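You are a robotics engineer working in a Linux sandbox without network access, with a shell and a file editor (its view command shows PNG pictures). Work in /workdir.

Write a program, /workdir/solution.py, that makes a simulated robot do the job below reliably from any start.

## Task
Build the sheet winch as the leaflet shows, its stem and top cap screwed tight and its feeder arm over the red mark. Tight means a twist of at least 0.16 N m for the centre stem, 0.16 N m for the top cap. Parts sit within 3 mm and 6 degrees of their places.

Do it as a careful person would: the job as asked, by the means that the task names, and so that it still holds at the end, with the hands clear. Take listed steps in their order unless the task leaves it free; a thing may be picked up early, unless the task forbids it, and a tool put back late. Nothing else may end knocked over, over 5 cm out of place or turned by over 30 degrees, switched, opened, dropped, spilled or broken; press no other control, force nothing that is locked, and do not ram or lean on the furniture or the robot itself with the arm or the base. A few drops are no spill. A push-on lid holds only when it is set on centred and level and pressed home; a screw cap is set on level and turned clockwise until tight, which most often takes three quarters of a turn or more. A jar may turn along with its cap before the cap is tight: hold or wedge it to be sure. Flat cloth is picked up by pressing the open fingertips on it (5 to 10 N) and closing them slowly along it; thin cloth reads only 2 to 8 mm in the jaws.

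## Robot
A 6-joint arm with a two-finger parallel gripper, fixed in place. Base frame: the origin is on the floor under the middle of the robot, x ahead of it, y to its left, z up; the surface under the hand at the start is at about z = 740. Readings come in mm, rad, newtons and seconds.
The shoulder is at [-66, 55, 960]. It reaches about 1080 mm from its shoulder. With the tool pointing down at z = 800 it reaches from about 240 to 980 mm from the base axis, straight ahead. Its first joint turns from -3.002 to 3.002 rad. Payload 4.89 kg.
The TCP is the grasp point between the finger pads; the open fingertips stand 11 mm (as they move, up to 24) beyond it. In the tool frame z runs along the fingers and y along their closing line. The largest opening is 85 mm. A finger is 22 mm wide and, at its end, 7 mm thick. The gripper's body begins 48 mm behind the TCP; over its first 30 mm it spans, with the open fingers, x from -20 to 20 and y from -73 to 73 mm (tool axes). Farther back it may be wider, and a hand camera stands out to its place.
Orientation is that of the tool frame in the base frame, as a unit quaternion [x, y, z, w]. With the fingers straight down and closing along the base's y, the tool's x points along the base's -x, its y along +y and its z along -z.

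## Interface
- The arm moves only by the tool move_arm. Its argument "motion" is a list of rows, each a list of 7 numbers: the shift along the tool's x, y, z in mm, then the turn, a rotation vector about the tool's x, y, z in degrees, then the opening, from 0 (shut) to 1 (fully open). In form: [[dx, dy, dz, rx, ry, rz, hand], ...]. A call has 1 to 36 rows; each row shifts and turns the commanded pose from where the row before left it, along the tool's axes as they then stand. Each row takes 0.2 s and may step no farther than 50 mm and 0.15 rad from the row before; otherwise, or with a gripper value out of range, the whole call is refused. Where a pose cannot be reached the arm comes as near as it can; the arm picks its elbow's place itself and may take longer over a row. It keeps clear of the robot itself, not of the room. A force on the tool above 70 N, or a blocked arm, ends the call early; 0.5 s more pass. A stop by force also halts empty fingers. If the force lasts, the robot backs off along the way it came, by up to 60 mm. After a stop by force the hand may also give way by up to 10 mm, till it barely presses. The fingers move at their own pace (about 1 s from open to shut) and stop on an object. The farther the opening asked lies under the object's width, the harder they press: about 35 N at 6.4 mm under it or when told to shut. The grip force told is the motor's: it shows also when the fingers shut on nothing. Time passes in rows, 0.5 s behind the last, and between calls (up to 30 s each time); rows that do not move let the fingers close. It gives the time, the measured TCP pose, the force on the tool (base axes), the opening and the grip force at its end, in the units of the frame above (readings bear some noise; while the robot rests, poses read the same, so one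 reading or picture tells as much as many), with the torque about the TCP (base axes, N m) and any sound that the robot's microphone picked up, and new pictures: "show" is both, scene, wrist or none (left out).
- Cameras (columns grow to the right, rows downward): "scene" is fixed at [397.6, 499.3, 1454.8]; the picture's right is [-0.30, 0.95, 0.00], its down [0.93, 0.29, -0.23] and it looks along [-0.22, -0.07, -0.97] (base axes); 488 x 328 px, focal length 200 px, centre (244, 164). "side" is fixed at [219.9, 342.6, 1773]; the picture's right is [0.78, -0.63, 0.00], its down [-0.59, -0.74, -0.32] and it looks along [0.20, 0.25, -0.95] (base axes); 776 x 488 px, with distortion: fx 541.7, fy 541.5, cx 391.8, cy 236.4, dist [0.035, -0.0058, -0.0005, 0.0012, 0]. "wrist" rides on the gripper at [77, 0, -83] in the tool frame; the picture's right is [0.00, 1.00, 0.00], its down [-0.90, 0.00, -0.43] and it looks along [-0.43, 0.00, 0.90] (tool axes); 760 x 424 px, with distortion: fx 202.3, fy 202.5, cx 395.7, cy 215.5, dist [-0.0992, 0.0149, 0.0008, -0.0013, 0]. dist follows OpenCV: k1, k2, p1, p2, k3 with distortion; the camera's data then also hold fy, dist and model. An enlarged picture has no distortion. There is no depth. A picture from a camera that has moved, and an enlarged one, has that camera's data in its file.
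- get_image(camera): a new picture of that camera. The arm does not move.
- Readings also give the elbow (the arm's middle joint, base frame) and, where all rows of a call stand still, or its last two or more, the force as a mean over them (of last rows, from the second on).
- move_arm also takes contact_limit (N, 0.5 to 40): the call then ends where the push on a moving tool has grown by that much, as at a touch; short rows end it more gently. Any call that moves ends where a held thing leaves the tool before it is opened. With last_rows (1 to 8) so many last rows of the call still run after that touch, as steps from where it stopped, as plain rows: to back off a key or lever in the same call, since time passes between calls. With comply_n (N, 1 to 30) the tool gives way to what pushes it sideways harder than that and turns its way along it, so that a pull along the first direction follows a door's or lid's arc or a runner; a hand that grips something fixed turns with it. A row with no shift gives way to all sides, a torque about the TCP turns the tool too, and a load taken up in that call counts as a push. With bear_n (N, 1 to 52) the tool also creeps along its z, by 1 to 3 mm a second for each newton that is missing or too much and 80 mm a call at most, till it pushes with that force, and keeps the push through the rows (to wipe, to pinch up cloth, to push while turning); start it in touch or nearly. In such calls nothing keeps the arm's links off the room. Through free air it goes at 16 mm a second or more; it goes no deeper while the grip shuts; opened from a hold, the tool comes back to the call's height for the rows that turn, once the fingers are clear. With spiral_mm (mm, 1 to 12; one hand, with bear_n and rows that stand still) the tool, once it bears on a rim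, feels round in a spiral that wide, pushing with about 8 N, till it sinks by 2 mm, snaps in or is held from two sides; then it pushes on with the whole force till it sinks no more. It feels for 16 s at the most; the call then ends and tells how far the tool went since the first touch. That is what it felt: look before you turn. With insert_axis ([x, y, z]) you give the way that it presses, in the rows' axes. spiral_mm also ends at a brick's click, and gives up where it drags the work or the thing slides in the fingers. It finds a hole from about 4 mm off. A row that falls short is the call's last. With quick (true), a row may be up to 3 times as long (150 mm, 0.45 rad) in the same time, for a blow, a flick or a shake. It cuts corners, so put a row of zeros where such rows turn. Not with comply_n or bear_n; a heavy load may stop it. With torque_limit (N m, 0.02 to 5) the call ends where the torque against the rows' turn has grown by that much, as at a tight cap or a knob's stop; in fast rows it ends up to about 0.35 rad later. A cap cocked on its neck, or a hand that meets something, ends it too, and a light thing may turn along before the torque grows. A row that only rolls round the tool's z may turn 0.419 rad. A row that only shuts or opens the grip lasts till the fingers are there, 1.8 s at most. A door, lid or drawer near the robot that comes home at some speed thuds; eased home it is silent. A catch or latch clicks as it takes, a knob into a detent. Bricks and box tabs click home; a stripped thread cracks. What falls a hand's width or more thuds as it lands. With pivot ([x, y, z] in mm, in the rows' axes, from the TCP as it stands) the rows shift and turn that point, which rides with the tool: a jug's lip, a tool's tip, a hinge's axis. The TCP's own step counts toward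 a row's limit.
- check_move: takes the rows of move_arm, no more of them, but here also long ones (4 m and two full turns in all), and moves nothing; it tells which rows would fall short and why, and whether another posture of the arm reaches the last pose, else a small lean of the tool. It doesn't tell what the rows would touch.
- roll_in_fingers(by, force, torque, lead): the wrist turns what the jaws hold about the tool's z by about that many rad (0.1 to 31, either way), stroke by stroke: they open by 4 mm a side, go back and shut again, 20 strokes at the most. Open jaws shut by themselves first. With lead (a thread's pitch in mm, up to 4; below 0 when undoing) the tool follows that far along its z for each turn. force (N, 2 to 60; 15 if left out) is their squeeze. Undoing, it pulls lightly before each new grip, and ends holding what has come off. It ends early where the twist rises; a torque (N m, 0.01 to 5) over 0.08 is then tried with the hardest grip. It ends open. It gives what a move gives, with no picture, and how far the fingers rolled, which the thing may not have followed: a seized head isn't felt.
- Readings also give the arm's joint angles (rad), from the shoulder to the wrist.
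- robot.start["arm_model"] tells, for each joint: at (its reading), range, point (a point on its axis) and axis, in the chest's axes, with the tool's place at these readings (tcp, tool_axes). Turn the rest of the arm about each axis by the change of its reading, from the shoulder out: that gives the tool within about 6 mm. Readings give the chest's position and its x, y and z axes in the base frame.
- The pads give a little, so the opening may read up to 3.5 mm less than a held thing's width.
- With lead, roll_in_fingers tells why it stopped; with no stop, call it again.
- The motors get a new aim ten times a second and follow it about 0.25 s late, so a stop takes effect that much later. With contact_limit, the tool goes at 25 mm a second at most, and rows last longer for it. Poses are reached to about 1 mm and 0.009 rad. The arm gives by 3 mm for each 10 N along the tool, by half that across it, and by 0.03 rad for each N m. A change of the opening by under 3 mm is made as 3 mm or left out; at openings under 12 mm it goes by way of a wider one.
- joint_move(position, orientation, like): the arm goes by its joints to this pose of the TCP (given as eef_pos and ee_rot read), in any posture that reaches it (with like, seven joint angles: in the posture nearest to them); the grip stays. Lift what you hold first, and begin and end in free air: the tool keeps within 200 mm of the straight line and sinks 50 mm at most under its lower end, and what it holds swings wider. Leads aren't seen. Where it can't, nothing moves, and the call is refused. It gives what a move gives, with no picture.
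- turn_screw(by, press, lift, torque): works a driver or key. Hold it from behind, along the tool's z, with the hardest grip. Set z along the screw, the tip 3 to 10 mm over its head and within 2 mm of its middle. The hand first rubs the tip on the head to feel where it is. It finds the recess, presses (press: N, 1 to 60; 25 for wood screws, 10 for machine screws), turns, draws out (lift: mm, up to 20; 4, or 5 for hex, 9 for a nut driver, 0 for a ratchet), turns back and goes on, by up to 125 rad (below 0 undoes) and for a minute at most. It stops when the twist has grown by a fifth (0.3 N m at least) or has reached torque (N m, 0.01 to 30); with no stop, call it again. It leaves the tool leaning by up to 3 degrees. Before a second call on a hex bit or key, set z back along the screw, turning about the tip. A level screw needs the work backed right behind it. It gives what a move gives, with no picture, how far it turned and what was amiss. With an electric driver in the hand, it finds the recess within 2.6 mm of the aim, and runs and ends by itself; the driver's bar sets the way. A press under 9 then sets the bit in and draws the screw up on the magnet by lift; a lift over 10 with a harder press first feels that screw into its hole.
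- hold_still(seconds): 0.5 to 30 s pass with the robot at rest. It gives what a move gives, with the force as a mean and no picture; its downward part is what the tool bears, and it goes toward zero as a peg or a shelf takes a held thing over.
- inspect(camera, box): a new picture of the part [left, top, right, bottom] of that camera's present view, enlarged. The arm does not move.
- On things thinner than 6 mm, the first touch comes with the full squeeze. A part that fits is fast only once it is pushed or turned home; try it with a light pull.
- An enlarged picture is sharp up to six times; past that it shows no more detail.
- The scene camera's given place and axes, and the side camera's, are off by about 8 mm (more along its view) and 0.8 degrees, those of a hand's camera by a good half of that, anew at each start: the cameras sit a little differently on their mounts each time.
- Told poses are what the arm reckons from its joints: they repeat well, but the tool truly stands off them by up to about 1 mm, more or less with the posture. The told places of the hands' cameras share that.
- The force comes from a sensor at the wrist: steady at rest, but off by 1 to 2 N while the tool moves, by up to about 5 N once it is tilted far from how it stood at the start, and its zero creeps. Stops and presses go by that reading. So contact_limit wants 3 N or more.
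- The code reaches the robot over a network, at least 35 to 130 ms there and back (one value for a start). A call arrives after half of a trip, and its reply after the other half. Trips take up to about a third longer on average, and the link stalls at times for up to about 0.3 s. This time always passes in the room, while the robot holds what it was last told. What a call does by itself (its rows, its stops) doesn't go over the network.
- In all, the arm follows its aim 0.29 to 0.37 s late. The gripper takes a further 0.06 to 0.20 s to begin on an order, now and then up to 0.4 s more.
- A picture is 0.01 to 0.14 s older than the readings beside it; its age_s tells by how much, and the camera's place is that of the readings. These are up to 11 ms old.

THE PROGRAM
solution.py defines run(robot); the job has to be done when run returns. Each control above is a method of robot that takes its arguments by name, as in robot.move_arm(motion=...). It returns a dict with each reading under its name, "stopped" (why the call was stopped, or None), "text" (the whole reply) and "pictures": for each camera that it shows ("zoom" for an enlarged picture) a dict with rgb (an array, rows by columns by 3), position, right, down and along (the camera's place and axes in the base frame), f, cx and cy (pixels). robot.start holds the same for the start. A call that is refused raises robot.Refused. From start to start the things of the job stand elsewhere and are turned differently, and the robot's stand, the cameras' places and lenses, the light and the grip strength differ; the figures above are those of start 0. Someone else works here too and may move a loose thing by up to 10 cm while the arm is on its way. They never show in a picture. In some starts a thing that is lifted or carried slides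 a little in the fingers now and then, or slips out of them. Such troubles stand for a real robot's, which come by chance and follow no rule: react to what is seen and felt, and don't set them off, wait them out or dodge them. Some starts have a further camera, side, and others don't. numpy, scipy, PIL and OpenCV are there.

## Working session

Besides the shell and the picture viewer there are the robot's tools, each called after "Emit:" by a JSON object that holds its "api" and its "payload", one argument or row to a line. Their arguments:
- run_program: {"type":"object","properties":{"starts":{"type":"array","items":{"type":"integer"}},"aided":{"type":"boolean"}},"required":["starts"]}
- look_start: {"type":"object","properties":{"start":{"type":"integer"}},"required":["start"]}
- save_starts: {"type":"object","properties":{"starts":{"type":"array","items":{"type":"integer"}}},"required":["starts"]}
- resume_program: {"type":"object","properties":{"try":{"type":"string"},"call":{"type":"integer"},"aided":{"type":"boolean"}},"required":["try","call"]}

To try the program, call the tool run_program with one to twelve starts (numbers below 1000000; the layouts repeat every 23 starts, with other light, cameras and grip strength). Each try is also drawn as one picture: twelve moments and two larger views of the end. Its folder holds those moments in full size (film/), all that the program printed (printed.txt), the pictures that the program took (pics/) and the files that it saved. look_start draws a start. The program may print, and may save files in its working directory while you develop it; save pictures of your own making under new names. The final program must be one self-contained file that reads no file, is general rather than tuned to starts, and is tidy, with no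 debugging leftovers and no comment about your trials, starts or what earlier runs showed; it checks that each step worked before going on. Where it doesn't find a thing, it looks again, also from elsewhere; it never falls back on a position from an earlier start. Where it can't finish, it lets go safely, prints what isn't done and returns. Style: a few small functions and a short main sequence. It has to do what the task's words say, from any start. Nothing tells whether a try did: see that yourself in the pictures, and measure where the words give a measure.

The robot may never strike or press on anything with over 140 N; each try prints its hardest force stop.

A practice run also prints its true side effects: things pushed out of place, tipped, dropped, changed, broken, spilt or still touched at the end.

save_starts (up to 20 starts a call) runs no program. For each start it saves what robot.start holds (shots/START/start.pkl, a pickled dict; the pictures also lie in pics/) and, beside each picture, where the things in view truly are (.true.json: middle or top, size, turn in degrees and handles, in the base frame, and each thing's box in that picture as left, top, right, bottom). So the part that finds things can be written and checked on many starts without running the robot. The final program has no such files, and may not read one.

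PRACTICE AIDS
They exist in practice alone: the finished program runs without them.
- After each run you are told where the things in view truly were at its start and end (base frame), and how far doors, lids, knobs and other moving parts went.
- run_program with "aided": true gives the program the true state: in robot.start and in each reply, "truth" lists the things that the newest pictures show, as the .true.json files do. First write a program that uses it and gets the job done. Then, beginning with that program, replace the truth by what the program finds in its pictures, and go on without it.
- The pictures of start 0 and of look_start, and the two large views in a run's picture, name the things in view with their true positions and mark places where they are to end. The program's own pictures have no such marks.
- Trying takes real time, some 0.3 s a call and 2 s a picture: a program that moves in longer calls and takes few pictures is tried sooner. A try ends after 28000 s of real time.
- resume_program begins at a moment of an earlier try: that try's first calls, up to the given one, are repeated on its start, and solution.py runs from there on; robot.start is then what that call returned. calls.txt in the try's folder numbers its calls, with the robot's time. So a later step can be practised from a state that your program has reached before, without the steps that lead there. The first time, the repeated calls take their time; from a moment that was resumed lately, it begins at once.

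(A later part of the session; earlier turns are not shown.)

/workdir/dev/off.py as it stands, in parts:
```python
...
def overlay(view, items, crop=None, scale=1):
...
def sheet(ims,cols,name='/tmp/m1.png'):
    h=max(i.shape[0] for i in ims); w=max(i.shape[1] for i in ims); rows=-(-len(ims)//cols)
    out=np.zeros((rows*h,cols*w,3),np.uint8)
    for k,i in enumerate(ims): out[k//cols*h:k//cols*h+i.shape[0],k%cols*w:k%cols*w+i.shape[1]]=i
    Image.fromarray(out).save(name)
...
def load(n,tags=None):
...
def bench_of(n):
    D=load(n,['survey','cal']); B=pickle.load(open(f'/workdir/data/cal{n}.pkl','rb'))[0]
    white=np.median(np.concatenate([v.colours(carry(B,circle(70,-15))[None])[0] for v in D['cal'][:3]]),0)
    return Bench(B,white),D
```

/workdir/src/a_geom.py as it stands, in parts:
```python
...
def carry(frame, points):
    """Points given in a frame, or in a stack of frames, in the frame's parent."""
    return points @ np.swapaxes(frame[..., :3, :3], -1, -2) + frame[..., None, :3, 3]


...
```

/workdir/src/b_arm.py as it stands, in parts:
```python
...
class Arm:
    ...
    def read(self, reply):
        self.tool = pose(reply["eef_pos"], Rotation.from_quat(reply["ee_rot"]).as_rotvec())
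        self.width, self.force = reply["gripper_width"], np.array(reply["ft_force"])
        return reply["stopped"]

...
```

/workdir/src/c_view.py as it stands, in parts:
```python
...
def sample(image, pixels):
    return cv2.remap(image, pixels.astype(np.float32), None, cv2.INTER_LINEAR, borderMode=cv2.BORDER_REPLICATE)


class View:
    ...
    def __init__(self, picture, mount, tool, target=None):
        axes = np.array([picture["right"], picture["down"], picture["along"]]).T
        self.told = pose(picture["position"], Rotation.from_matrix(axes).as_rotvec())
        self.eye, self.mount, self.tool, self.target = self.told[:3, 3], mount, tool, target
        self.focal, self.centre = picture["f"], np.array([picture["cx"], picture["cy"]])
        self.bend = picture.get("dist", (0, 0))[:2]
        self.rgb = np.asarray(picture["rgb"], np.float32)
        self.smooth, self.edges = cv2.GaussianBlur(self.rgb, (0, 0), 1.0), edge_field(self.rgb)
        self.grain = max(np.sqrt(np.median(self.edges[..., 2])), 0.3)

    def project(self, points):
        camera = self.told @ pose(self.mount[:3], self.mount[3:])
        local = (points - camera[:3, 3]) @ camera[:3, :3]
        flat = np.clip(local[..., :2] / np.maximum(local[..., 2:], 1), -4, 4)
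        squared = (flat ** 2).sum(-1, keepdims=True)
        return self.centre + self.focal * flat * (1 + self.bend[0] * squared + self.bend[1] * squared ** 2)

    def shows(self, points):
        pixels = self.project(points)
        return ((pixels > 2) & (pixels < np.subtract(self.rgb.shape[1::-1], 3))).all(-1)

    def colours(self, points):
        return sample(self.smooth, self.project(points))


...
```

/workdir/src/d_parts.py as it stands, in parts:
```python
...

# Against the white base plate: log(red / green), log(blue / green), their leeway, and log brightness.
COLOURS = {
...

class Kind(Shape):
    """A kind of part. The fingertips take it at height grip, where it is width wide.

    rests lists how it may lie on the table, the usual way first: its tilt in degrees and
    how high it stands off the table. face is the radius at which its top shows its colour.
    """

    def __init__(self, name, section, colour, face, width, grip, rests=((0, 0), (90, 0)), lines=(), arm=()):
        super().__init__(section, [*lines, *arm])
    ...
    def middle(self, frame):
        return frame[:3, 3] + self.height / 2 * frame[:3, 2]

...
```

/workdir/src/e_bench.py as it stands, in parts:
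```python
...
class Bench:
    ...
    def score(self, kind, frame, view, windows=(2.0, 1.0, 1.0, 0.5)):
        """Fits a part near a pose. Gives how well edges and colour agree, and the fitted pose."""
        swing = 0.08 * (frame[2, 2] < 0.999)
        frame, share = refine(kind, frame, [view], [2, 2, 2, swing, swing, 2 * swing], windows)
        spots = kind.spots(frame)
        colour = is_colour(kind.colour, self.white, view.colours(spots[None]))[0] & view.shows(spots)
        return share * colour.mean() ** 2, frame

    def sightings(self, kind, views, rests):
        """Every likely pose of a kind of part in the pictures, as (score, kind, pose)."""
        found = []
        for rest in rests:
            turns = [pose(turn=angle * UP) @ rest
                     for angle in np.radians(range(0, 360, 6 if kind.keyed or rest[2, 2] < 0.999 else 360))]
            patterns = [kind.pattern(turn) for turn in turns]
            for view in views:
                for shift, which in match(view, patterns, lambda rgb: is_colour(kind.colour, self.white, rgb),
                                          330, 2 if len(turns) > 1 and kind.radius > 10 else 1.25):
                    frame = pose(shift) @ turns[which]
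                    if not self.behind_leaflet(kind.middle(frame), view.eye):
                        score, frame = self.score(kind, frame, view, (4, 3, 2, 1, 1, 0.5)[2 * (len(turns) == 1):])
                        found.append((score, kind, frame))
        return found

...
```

```bash
cd /workdir; python - <<'EOF'
import re
s=open('src/d_parts.py').read()
a=s.index('# Against the white'); b=s.index('class Kind')
s=s[:a]+'''# Against the white base plate: the least and the most of log(red / green), log(blue / green) and log(green).
COLOURS = {
    "steel": [(-0.11, -0.1, -1.0), (0.07, 0.14, 1.0)],
    "grey": [(-0.11, -0.1, -2.5), (0.07, 0.14, 1.0)],
    "black": [(-0.11, -0.1, -2.5), (0.07, 0.15, -0.8)],
    "white": [(-0.11, -0.1, -0.3), (0.07, 0.14, 1.0)],
    "brass": [(0.0, -1.4, -1.6), (0.55, -0.45, 1.0)],
    "wood": [(0.12, -0.52, -1.8), (0.45, -0.2, 0.3)],
    "red": [(0.5, -0.45, -1.6), (1.4, 0.25, 1.0)],
    "blue": [(-0.75, 0.35, -1.5), (-0.28, 0.85, 0.5)],
}


def is_colour(name, white, rgb):
    tint = cv2.transform(np.log((rgb + 1) / white), np.array([[1.0, -1, 0], [0, -1, 1], [0, 1, 0]]))
    return cv2.inRange(tint, *COLOURS[name]) > 0


'''+s[b:]
open('src/d_parts.py','w').write(s)
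s=open('src/c_view.py').read()
s=s.replace('''        squared = (flat ** 2).sum(-1, keepdims=True)
        return self.centre + self.focal * flat * (1 + self.bend[0] * squared + self.bend[1] * squared ** 2)

    def shows(self, points):
        pixels = self.project(points)
        return ((pixels > 2) & (pixels < np.subtract(self.rgb.shape[1::-1], 3))).all(-1)

    def colours(self, points):
        return sample(self.smooth, self.project(points))
''','''        if self.bend is not None:
            squared = (flat ** 2).sum(-1, keepdims=True)
            flat = flat * (1 + self.bend[0] * squared + self.bend[1] * squared ** 2)
        return self.centre + self.focal * flat

    def shows(self, points):
        column, row = np.moveaxis(self.project(points), -1, 0)
        return (2 < column) & (column < self.rgb.shape[1] - 3) & (2 < row) & (row < self.rgb.shape[0] - 3)

    def colours(self, points):
        return sample(self.smooth, self.project(points))
''').replace('self.bend = picture.get("dist", (0, 0))[:2]','self.bend = picture.get("dist")')
open('src/c_view.py','w').write(s)
s=open('src/e_bench.py').read()
s=s.replace("330, 2 if len(turns) > 1 and kind.radius > 10 else 1.25)","330, 1.25 if len(turns) == 1 or kind.radius < 10 else 2 + (kind.height > 100))")
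open('src/e_bench.py','w').write(s)
EOF
python - <<'EOF'
exec(open('/workdir/dev/off.py').read())
D=load(0,['survey']); L=pickle.load(open('/workdir/data/s0.pkl','rb')); print({k:v for k,v in L[0][1].items() if k!='rgb'})
EOF
(python dev/t11.py /tmp/m1.png 0 1 2 3 4 5 > /tmp/o1 2>&1 &) ; python dev/t11.py /tmp/m2.png 6 7 8 9 10 11 > /tmp/o2 2>&1; sleep 8; cat /tmp/o1 /tmp/o2 | sed 's/np.float64//g'
```

```text
{'position': array([ 318.3,  602.6, 1143.7]), 'right': array([-0.82,  0.58, -0.  ]), 'down': array([0.52, 0.74, 0.43]), 'along': array([ 0.25,  0.35, -0.9 ]), 'f': 640.1, 'cx': 377.4, 'cy': 380.6, 'age_s': 0.088}
0 missing [] time 0.3 18.5 maxerr ((6.3), 'feeder arm')
   weakest [('gear pin', 0.58), ('centre stem', 0.59), ('top cap', 0.7)]
   false [('gear pin', 0.47, [61.0, 63.0]), ('gear pin', 0.47, [-63.0, -64.0]), ('gear pin', 0.45, [-63.0, -62.0]), ('gear', 0.45, [-30.0, -0.0]), ('gear', 0.43, [30.0, -0.0])]
1 missing ['centre stem', 'drum'] time 0.3 13.5 maxerr ((197.5), 'gear pin')
   weakest [('gear pin', 0.4), ('main shaft', 0.6), ('top cap', 0.64)]
   false [('gear pin', 0.5, [63.0, -63.0]), ('top cap', 0.48, [-211.0, -95.0]), ('drum washer', 0.46, [56.0, -127.0]), ('gear pin', 0.45, [-61.0, -62.0]), ('gear', 0.44, [-30.0, 0.0])]
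2 missing ['drum'] time 0.3 17.6 maxerr ((2.6), 'top cap')
   weakest [('drum', 0.16), ('upper jaw', 0.66), ('gear pin', 0.67)]
   false [('drum washer', 0.55, [407.0, 16.0]), ('drum washer', 0.49, [407.0, 16.0]), ('gear pin', 0.48, [62.0, -62.0]), ('drum washer', 0.42, [235.0, -164.0]), ('gear', 0.4, [-30.0, -0.0])]
3 missing [] time 0.5 18.4 maxerr ((3.3), 'feeder arm')
   weakest [('main shaft', 0.51), ('gear pin', 0.52), ('gear', 0.64)]
   false [('drum washer', 0.74, [-66.0, -44.0]), ('drum washer', 0.74, [-66.0, -45.0]), ('gear pin', 0.5, [62.0, -62.0]), ('gear pin', 0.45, [-62.0, -40.0]), ('gear', 0.44, [-30.0, 0.0])]
4 missing [] time 0.3 17.5 maxerr ((2.9), 'top cap')
   weakest [('gear pin', 0.6), ('bearing', 0.66), ('drum', 0.69)]
   false [('drum washer', 0.68, [171.0, -63.0]), ('drum washer', 0.68, [171.0, -63.0]), ('gear pin', 0.46, [-62.0, -62.0]), ('gear pin', 0.45, [63.0, -62.0]), ('gear', 0.45, [-30.0, 0.0])]
5 missing ['drum'] time 0.4 18.2 maxerr ((5.8), 'centre stem')
   weakest [('main shaft', 0.41), ('centre stem', 0.44), ('gear pin', 0.56)]
   false [('centre stem', 0.42, [-460.0, 41.0]), ('gear pin', 0.4, [351.0, 98.0]), ('gear', 0.4, [-30.0, -0.0]), ('gear', 0.4, [-30.0, -0.0]), ('gear pin', 0.39, [-62.0, -62.0])]
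6 missing [] time 0.3 16.7 maxerr ((200.6), 'gear pin')
   weakest [('feeder arm', 0.49), ('gear pin', 0.55), ('top cap', 0.66)]
   false [('drum washer', 0.63, [95.0, -137.0]), ('gear pin', 0.57, [63.0, -62.0]), ('gear pin', 0.46, [62.0, -62.0]), ('gear pin', 0.44, [-62.0, -61.0]), ('gear', 0.44, [30.0, -0.0])]
7 missing [] time 0.3 17.4 maxerr ((2.5), 'stripper ring')
   weakest [('main shaft', 0.54), ('drum', 0.61), ('gear pin', 0.62)]
   false [('drum washer', 0.43, [167.0, -144.0]), ('gear pin', 0.43, [62.0, -62.0]), ('gear pin', 0.39, [402.0, 166.0]), ('gear pin', 0.39, [-63.0, -62.0]), ('gear', 0.39, [-31.0, -0.0])]
8 missing [] time 0.3 16.5 maxerr ((3.0), 'feeder arm')
   weakest [('gear pin', 0.53), ('gear pin', 0.58), ('main shaft', 0.62)]
   false [('gear pin', 0.47, [-62.0, -62.0]), ('gear pin', 0.46, [62.0, -63.0]), ('gear pin', 0.43, [62.0, -62.0]), ('gear pin', 0.42, [-62.0, -62.0]), ('gear pin', 0.42, [-61.0, 61.0])]
9 missing [] time 0.5 15.8 maxerr ((3.5), 'feeder arm')
   weakest [('top cap', 0.59), ('stripper ring', 0.6), ('main shaft', 0.62)]
   false [('drum washer', 0.73, [65.0, 46.0]), ('drum washer', 0.73, [65.0, 46.0]), ('drum washer', 0.62, [129.0, -132.0]), ('gear pin', 0.48, [62.0, -62.0]), ('gear pin', 0.42, [-62.0, -62.0])]
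10 missing [] time 0.3 15.3 maxerr ((1.8), 'top cap')
   weakest [('feeder arm', 0.46), ('main shaft', 0.65), ('upper jaw', 0.66)]
   false [('drum washer', 0.52, [233.0, -86.0]), ('gear pin', 0.47, [-63.0, -62.0]), ('gear pin', 0.46, [62.0, -62.0]), ('gear', 0.46, [-227.0, -138.0]), ('drum washer', 0.44, [233.0, -85.0])]
11 missing ['drum'] time 0.4 14.9 maxerr ((1.9), 'top cap')
   weakest [('top cap', 0.63), ('main shaft', 0.64), ('gear', 0.69)]
   false [('drum washer', 0.58, [169.0, -140.0]), ('gear pin', 0.5, [62.0, -63.0]), ('gear pin', 0.46, [-62.0, -62.0]), ('gear pin', 0.44, [353.0, 113.0]), ('gear pin', 0.43, [-62.0, -62.0])]
```

```bash
cd /workdir; cat > dev/t15.py <<'EOF'
exec(open('dev/off.py').read())
TR=pickle.load(open('data/true_frames.pkl','rb'))
ims=[]
for n,k in ((1,STEM),(5,STEM),(10,FEEDER),(5,SHAFT)):
    b,D=bench_of(n); V=D['survey']; F=[F for nm,F in TR[n] if nm==k.name][0]
    print(n,carry(np.linalg.inv(b.base),k.middle(F)[None]))
    for v in V:
        if v.shows(k.middle(F)[None])[0]:
            S=b.sightings(k,[v],k.rests[:1]); s,G=b.score(k,F,v)
            print(v.extra,[(round(s,2),round(np.linalg.norm(k.middle(G)-k.middle(F)),1)) for s,_,G in S],'true',s)
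            ims.append(overlay(v,[(k,G) for _,_,G in S[:1]]))
sheet(ims,2)
EOF
python dev/t15.py 2>&1 | sed 's/np.float64//g'
```

```text
1 [[-389.34  207.44   -1.64]]
(-440, 150) [((0.13), (11.4))] true 0.7613533678756477
5 [[-454.23   39.71   -2.4 ]]
(-440, -120) [((0.44), (5.7)), ((0.14), (17.3))] true 0.7654639175257731
(-440, 150) [((0.42), (6.2)), ((0.12), (18.0))] true 0.7731958762886598
10 [[117.34 143.78 -11.76]]
(220, -120) [((0.1), (4.3)), ((0.05), (545.5))] true 0.27490909090909094
(220, 150) [((0.46), (1.2)), ((0.22), (90.0)), ((0.14), (231.2)), ((0.24), (99.8)), ((0.17), (122.5)), ((0.12), (208.7))] true 0.47567567567567576
(0, 150) [((0.43), (2.4)), ((0.15), (124.7)), ((0.32), (270.3)), ((0.14), (268.8)), ((0.2), (282.6)), ((0.12), (103.9))] true 0.43966425279789334
5 [[-242.48  165.28   45.73]]
(-220, 150) [((0.41), (1.6)), ((0.12), (81.9)), ((0.17), (100.0)), ((0.26), (52.1)), ((0.14), (87.5)), ((0.13), (73.5))] true 0.6244343891402715
```

View /tmp/m1.png

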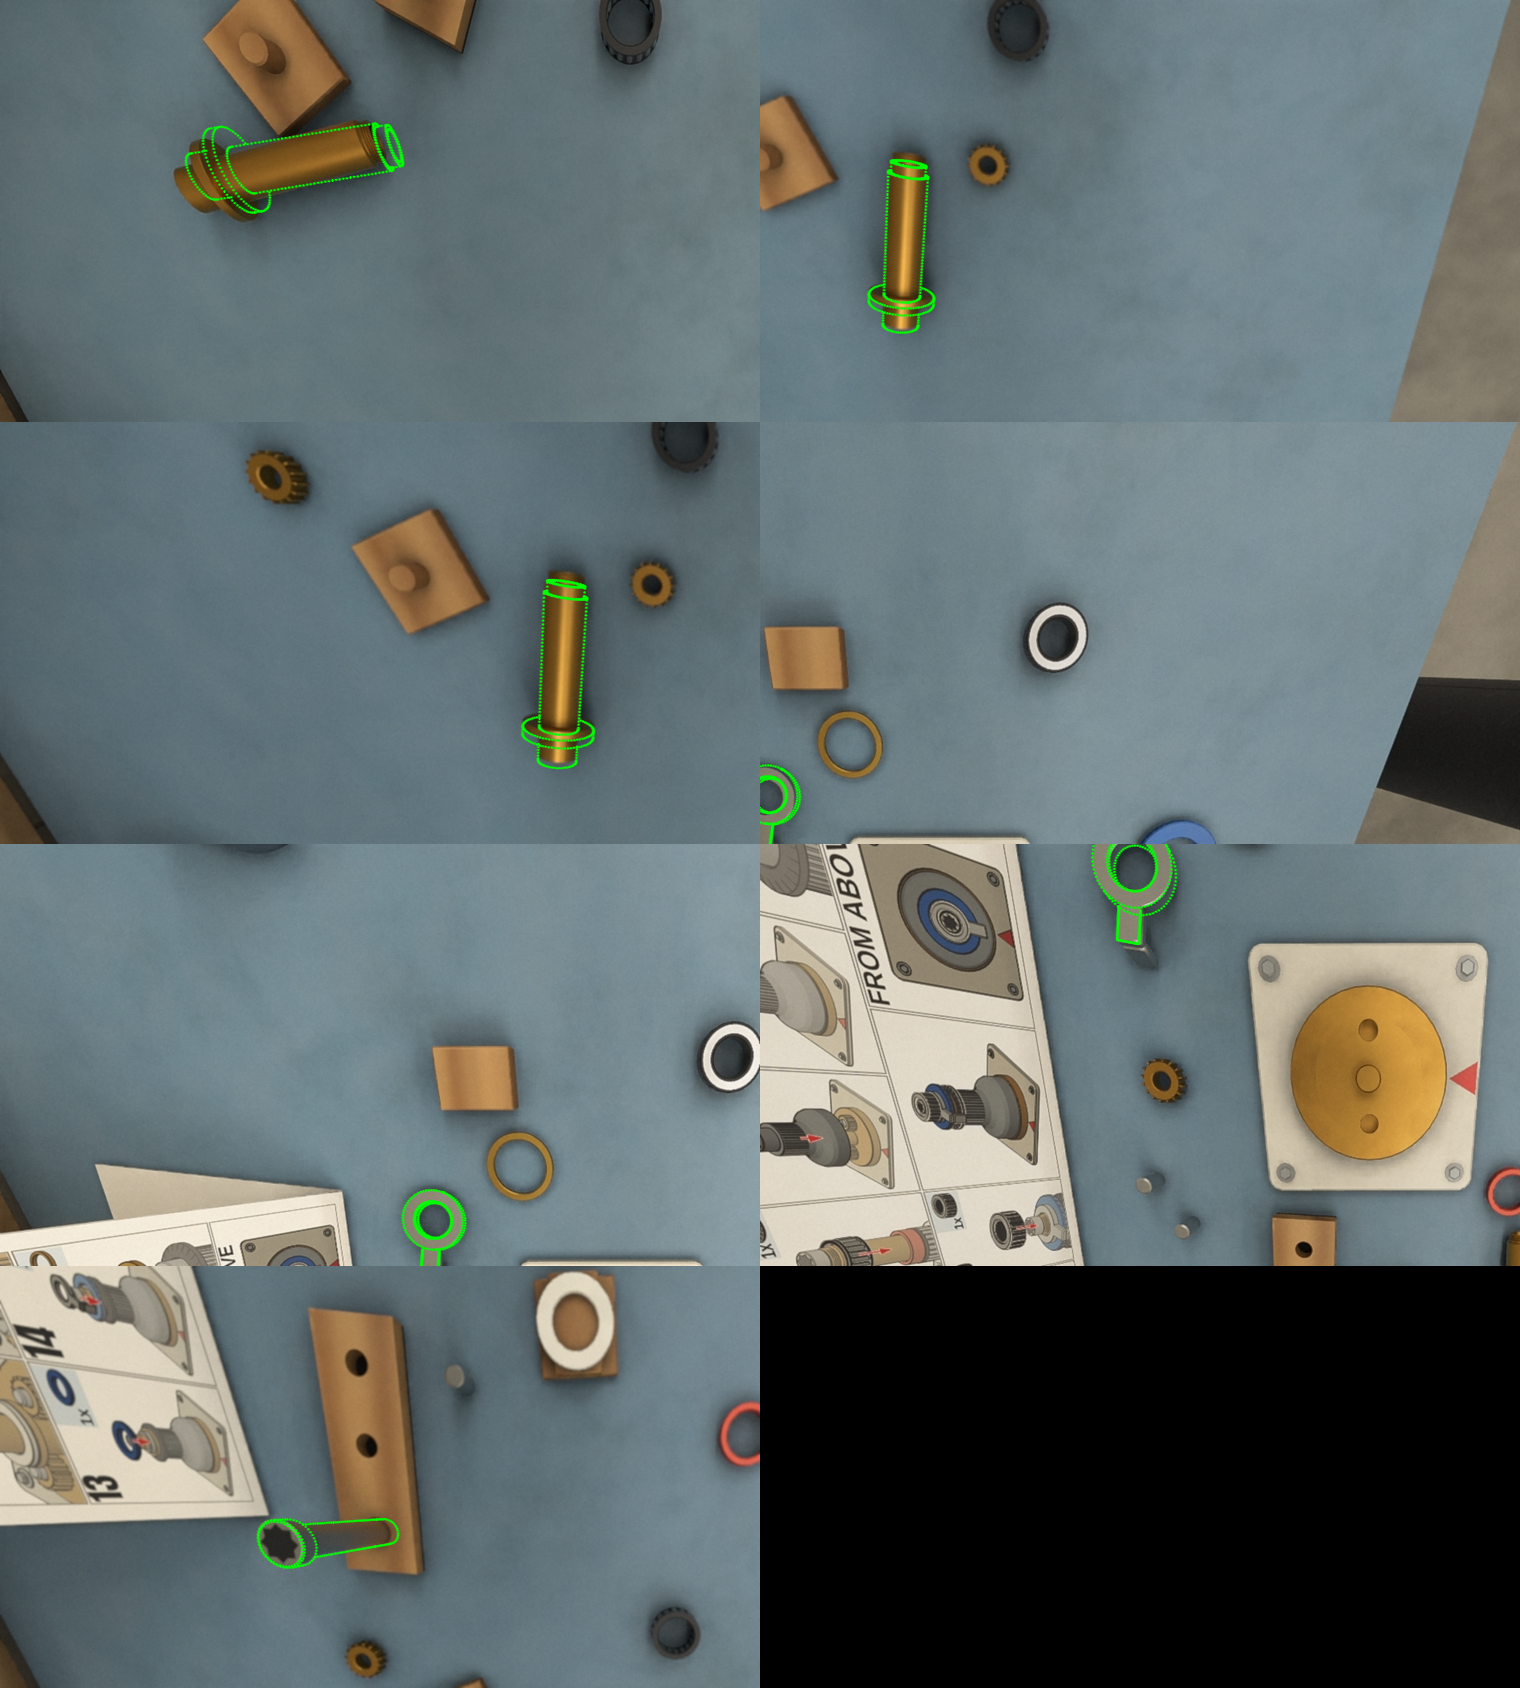

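```bash
cd /workdir; cut -c1-220 runs/010_start0/printed.txt | head -70; python - <<'EOF'
exec(open('/workdir/dev/off.py').read())
ims=[]
for n in (0,3,5,9):
    P=load(n,['part'])['part']
    for v in P:
        if v.extra['name'] in('drum washer','feeder arm','top cap'): ims.append(overlay(v,[],(np.array(v.extra['centre'],float),55,380)))
sheet(ims,4)
EOF
```

```text
SHORT [ 216.15  862.31 1040.  ] [ 229.2  845.9 1039.3]
main shaft fit [0.87 1.76 0.  ] 5.111508369445801
SHORT [ 263.74  919.07 1040.  ] [ 249.5  857.9 1038.2]
SHORT [263.74 919.07 905.56] [234.5 849.3 905.3]
SHORT [284.2  967.91 905.74] [266.7 891.2 899.7]
SHORT [261.66 938.58 909.66] [267.9 899.5 900.1]
SHORT [260.82 932.77 909.38] [267.8 899.4 900.6]
 exact [  4.06 -19.67  -4.96]
STOP off line stopped in row 3: the force on the tool changed by as much as was asked; the commanded pose now lies on the row's line, as far along as the tool got
 down t 146.3 [266.8 900.2 894. ] F [-0.9  0.   1.4] T [-0.02, -0.11, 0.01] w 36.4 0.1 stopped in row 3: the force on the tool changed by as much as was asked; the commanded pose now lies on the row's line, as far along 
 grip t 148.0 [266.6 899.4 895.7] F [-1.3  0.3  4.7] T [0.03, -0.08, 0.02] w 12.4 0.1 None []
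 off [11.64  0.   25.43]
SHORT [ 266.8  900.2 1040. ] [267.1 897.7 917.7]
 up t 150.4 [267.1 897.7 917.7] F [-0.6  0.3 -0.2] T [-0.04, -0.1, -0.02] w 12.4 0.1 None []
SHORT [ 386.64  684.44 1048.11] [386.4 681.8 925. ]
SHORT [ 386.64  684.44 1043.11] [386.3 682.  919.7]
SHORT [ 386.88  686.15 1129.5 ] [ 386.1  683.1 1006.6]
SHORT [ 387.02  685.38 1068.67] [ 386.5  683.  1031.5]
SHORT [ 386.74  685.45 1051.24] [ 386.9  684.5 1039.9]
 exact [ 0.26  0.06 -3.21]
SHORT [386.64 684.44 922.61] [387.3 685.5 918.5]
 ins t 170.4 [387.3 685.5 918.5] F [0.  0.6 0.1] T [-0.09, -0.01, 0.05] w 12.4 0.1 None []
  bottom at 768.7604637976638
 open t 171.8 [387.3 685.6 918.5] F [0.1 0.6 0.2] T [-0.09, -0.01, 0.06] w 32.5 0.0 None []
SHORT [ 386.64  684.44 1040.  ] [ 386.7  684.8 1035.9]
[([266.0, 921.0, 807.0], 0, [744.0, 871.0])]
SHORT [189.58 673.55 960.  ] [189.9 675.3 955. ]
drum washer fit [-0.02  1.3   0.  ] 9.07253360748291
SHORT [242.98 730.3  960.  ] [243.8 731.6 955.9]
SHORT [242.98 730.3  788.16] [244.2 732.9 783.7]
SHORT [242.12 728.47 791.28] [243.4 731.5 786.8]
 exact [-0.08 -0.1  -0.26]
 down t 188.4 [243.  730.5 773.1] F [-0.2  0.4  0.7] T [-0.04, -0.02, 0.03] w 61.2 0.1 None []
 grip t 189.9 [243.1 730.5 773.4] F [0.1 0.4 0.9] T [-0.05, -0.01, 0.03] w 46.8 28.7 None []
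 off [ 0.1  0.  14.9]
 up t 193.1 [243.  729.1 960.5] F [ 0.3  0.5 -0.4] T [-0.07, 0.06, -0.01] w 46.8 28.8 None []
 exact [ 0.15  0.1  -0.1 ]
 ins t 205.7 [375.7 673.4 846.3] F [-0.5  0.5  0.3] T [-0.05, -0.07, 0.03] w 46.8 28.5 None []
  bottom at 827.4014384227439
 open t 207.1 [375.7 673.4 846.3] F [-0.5  0.6  0.6] T [-0.07, -0.07, 0.03] w 57.6 0.1 None []
[([375.0, 671.0, 790.0], 0, [788.0, 792.0])]
roller bearing fit [-0.44  1.73  0.  ] 5.956706523895264
 exact [ 0.04 -0.53 -0.28]
 down t 226.7 [178.4 839.1 768.8] F [0.  0.7 0.3] T [-0.11, 0.0, 0.01] w 52.9 0.0 None []
 grip t 228.0 [178.4 839.  768.9] F [0.3 0.6 0.5] T [-0.08, 0.02, 0.0] w 37.6 30.8 None []
 off [0.27 0.   8.4 ]
 up t 231.2 [178.4 837.7 960.5] F [ 0.1  0.8 -0.3] T [-0.12, 0.0, -0.01] w 37.6 30.8 None []
 exact [-0.27 -0.12  0.5 ]
 ins t 243.0 [375.6 673.5 852.8] F [ 0.4 -0.3  0.2] T [0.02, 0.03, 0.03] w 37.6 30.7 None []
  bottom at 824.4012017148759
 open t 244.2 [375.6 673.5 852.8] F [0.3 0.  0.5] T [0.0, 0.02, 0.04] w 48.5 0.1 None []
[([375.0, 671.0, 802.0], 0, [792.0, 812.0]), ([191.0, 621.0, 750.0], 0, [740.0, 760.0])]
bearing spacer fit [0.38 1.91 0.  ] 6.7998046875
SHORT [ 96.38 906.91 960.  ] [ 90.1 893.1 961.5]
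SHORT [ 96.38 906.91 783.76] [ 90.6 895.2 785.1]
SHORT [100.42 915.1  782.82] [ 90.6 904.4 784. ]
SHORT [100.42 908.66 783.59] [ 93.  907.5 784.2]
SHORT [ 98.74 906.49 783.45] [ 95.  908.4 783.4]
 exact [-1.38  1.49 -0.36]
 down t 263.1 [ 94.9 908.5 765.2] F [-0.4  0.4  0.3] T [-0.05, -0.06, 0.03] w 48.5 0.2 None []
 grip t 264.4 [ 94.9 908.5 765.5] F [-0.2  0.1  0.8] T [-0.02, -0.05, 0.03] w 36.4 29.9 None []
 off [ 2.16  0.   12.98]
SHORT [ 96.38 906.91 960.  ] [ 94.6 905.6 919.6]
 up t 267.2 [ 94.6 905.6 919.6] F [-0.2  0.3 -0.1] T [-0.05, -0.03, 0.0] w 36.4 29.7 None []
SHORT [376.51 674.35 960.  ] [382.4 849.1 919.3]
SHORT [376.51 674.35 932.98] [382.3 849.5 892.3]
SHORT [372.46 551.75 961.45] [450.5 747.2 918.6]
SHORT [324.72 623.36 943.04] [438.3 675.2 926.6]
SHORT [333.26 673.76 937.44] [403.7 649.8 930.7]
 exact [ 27.19 -24.55  -2.28]
```

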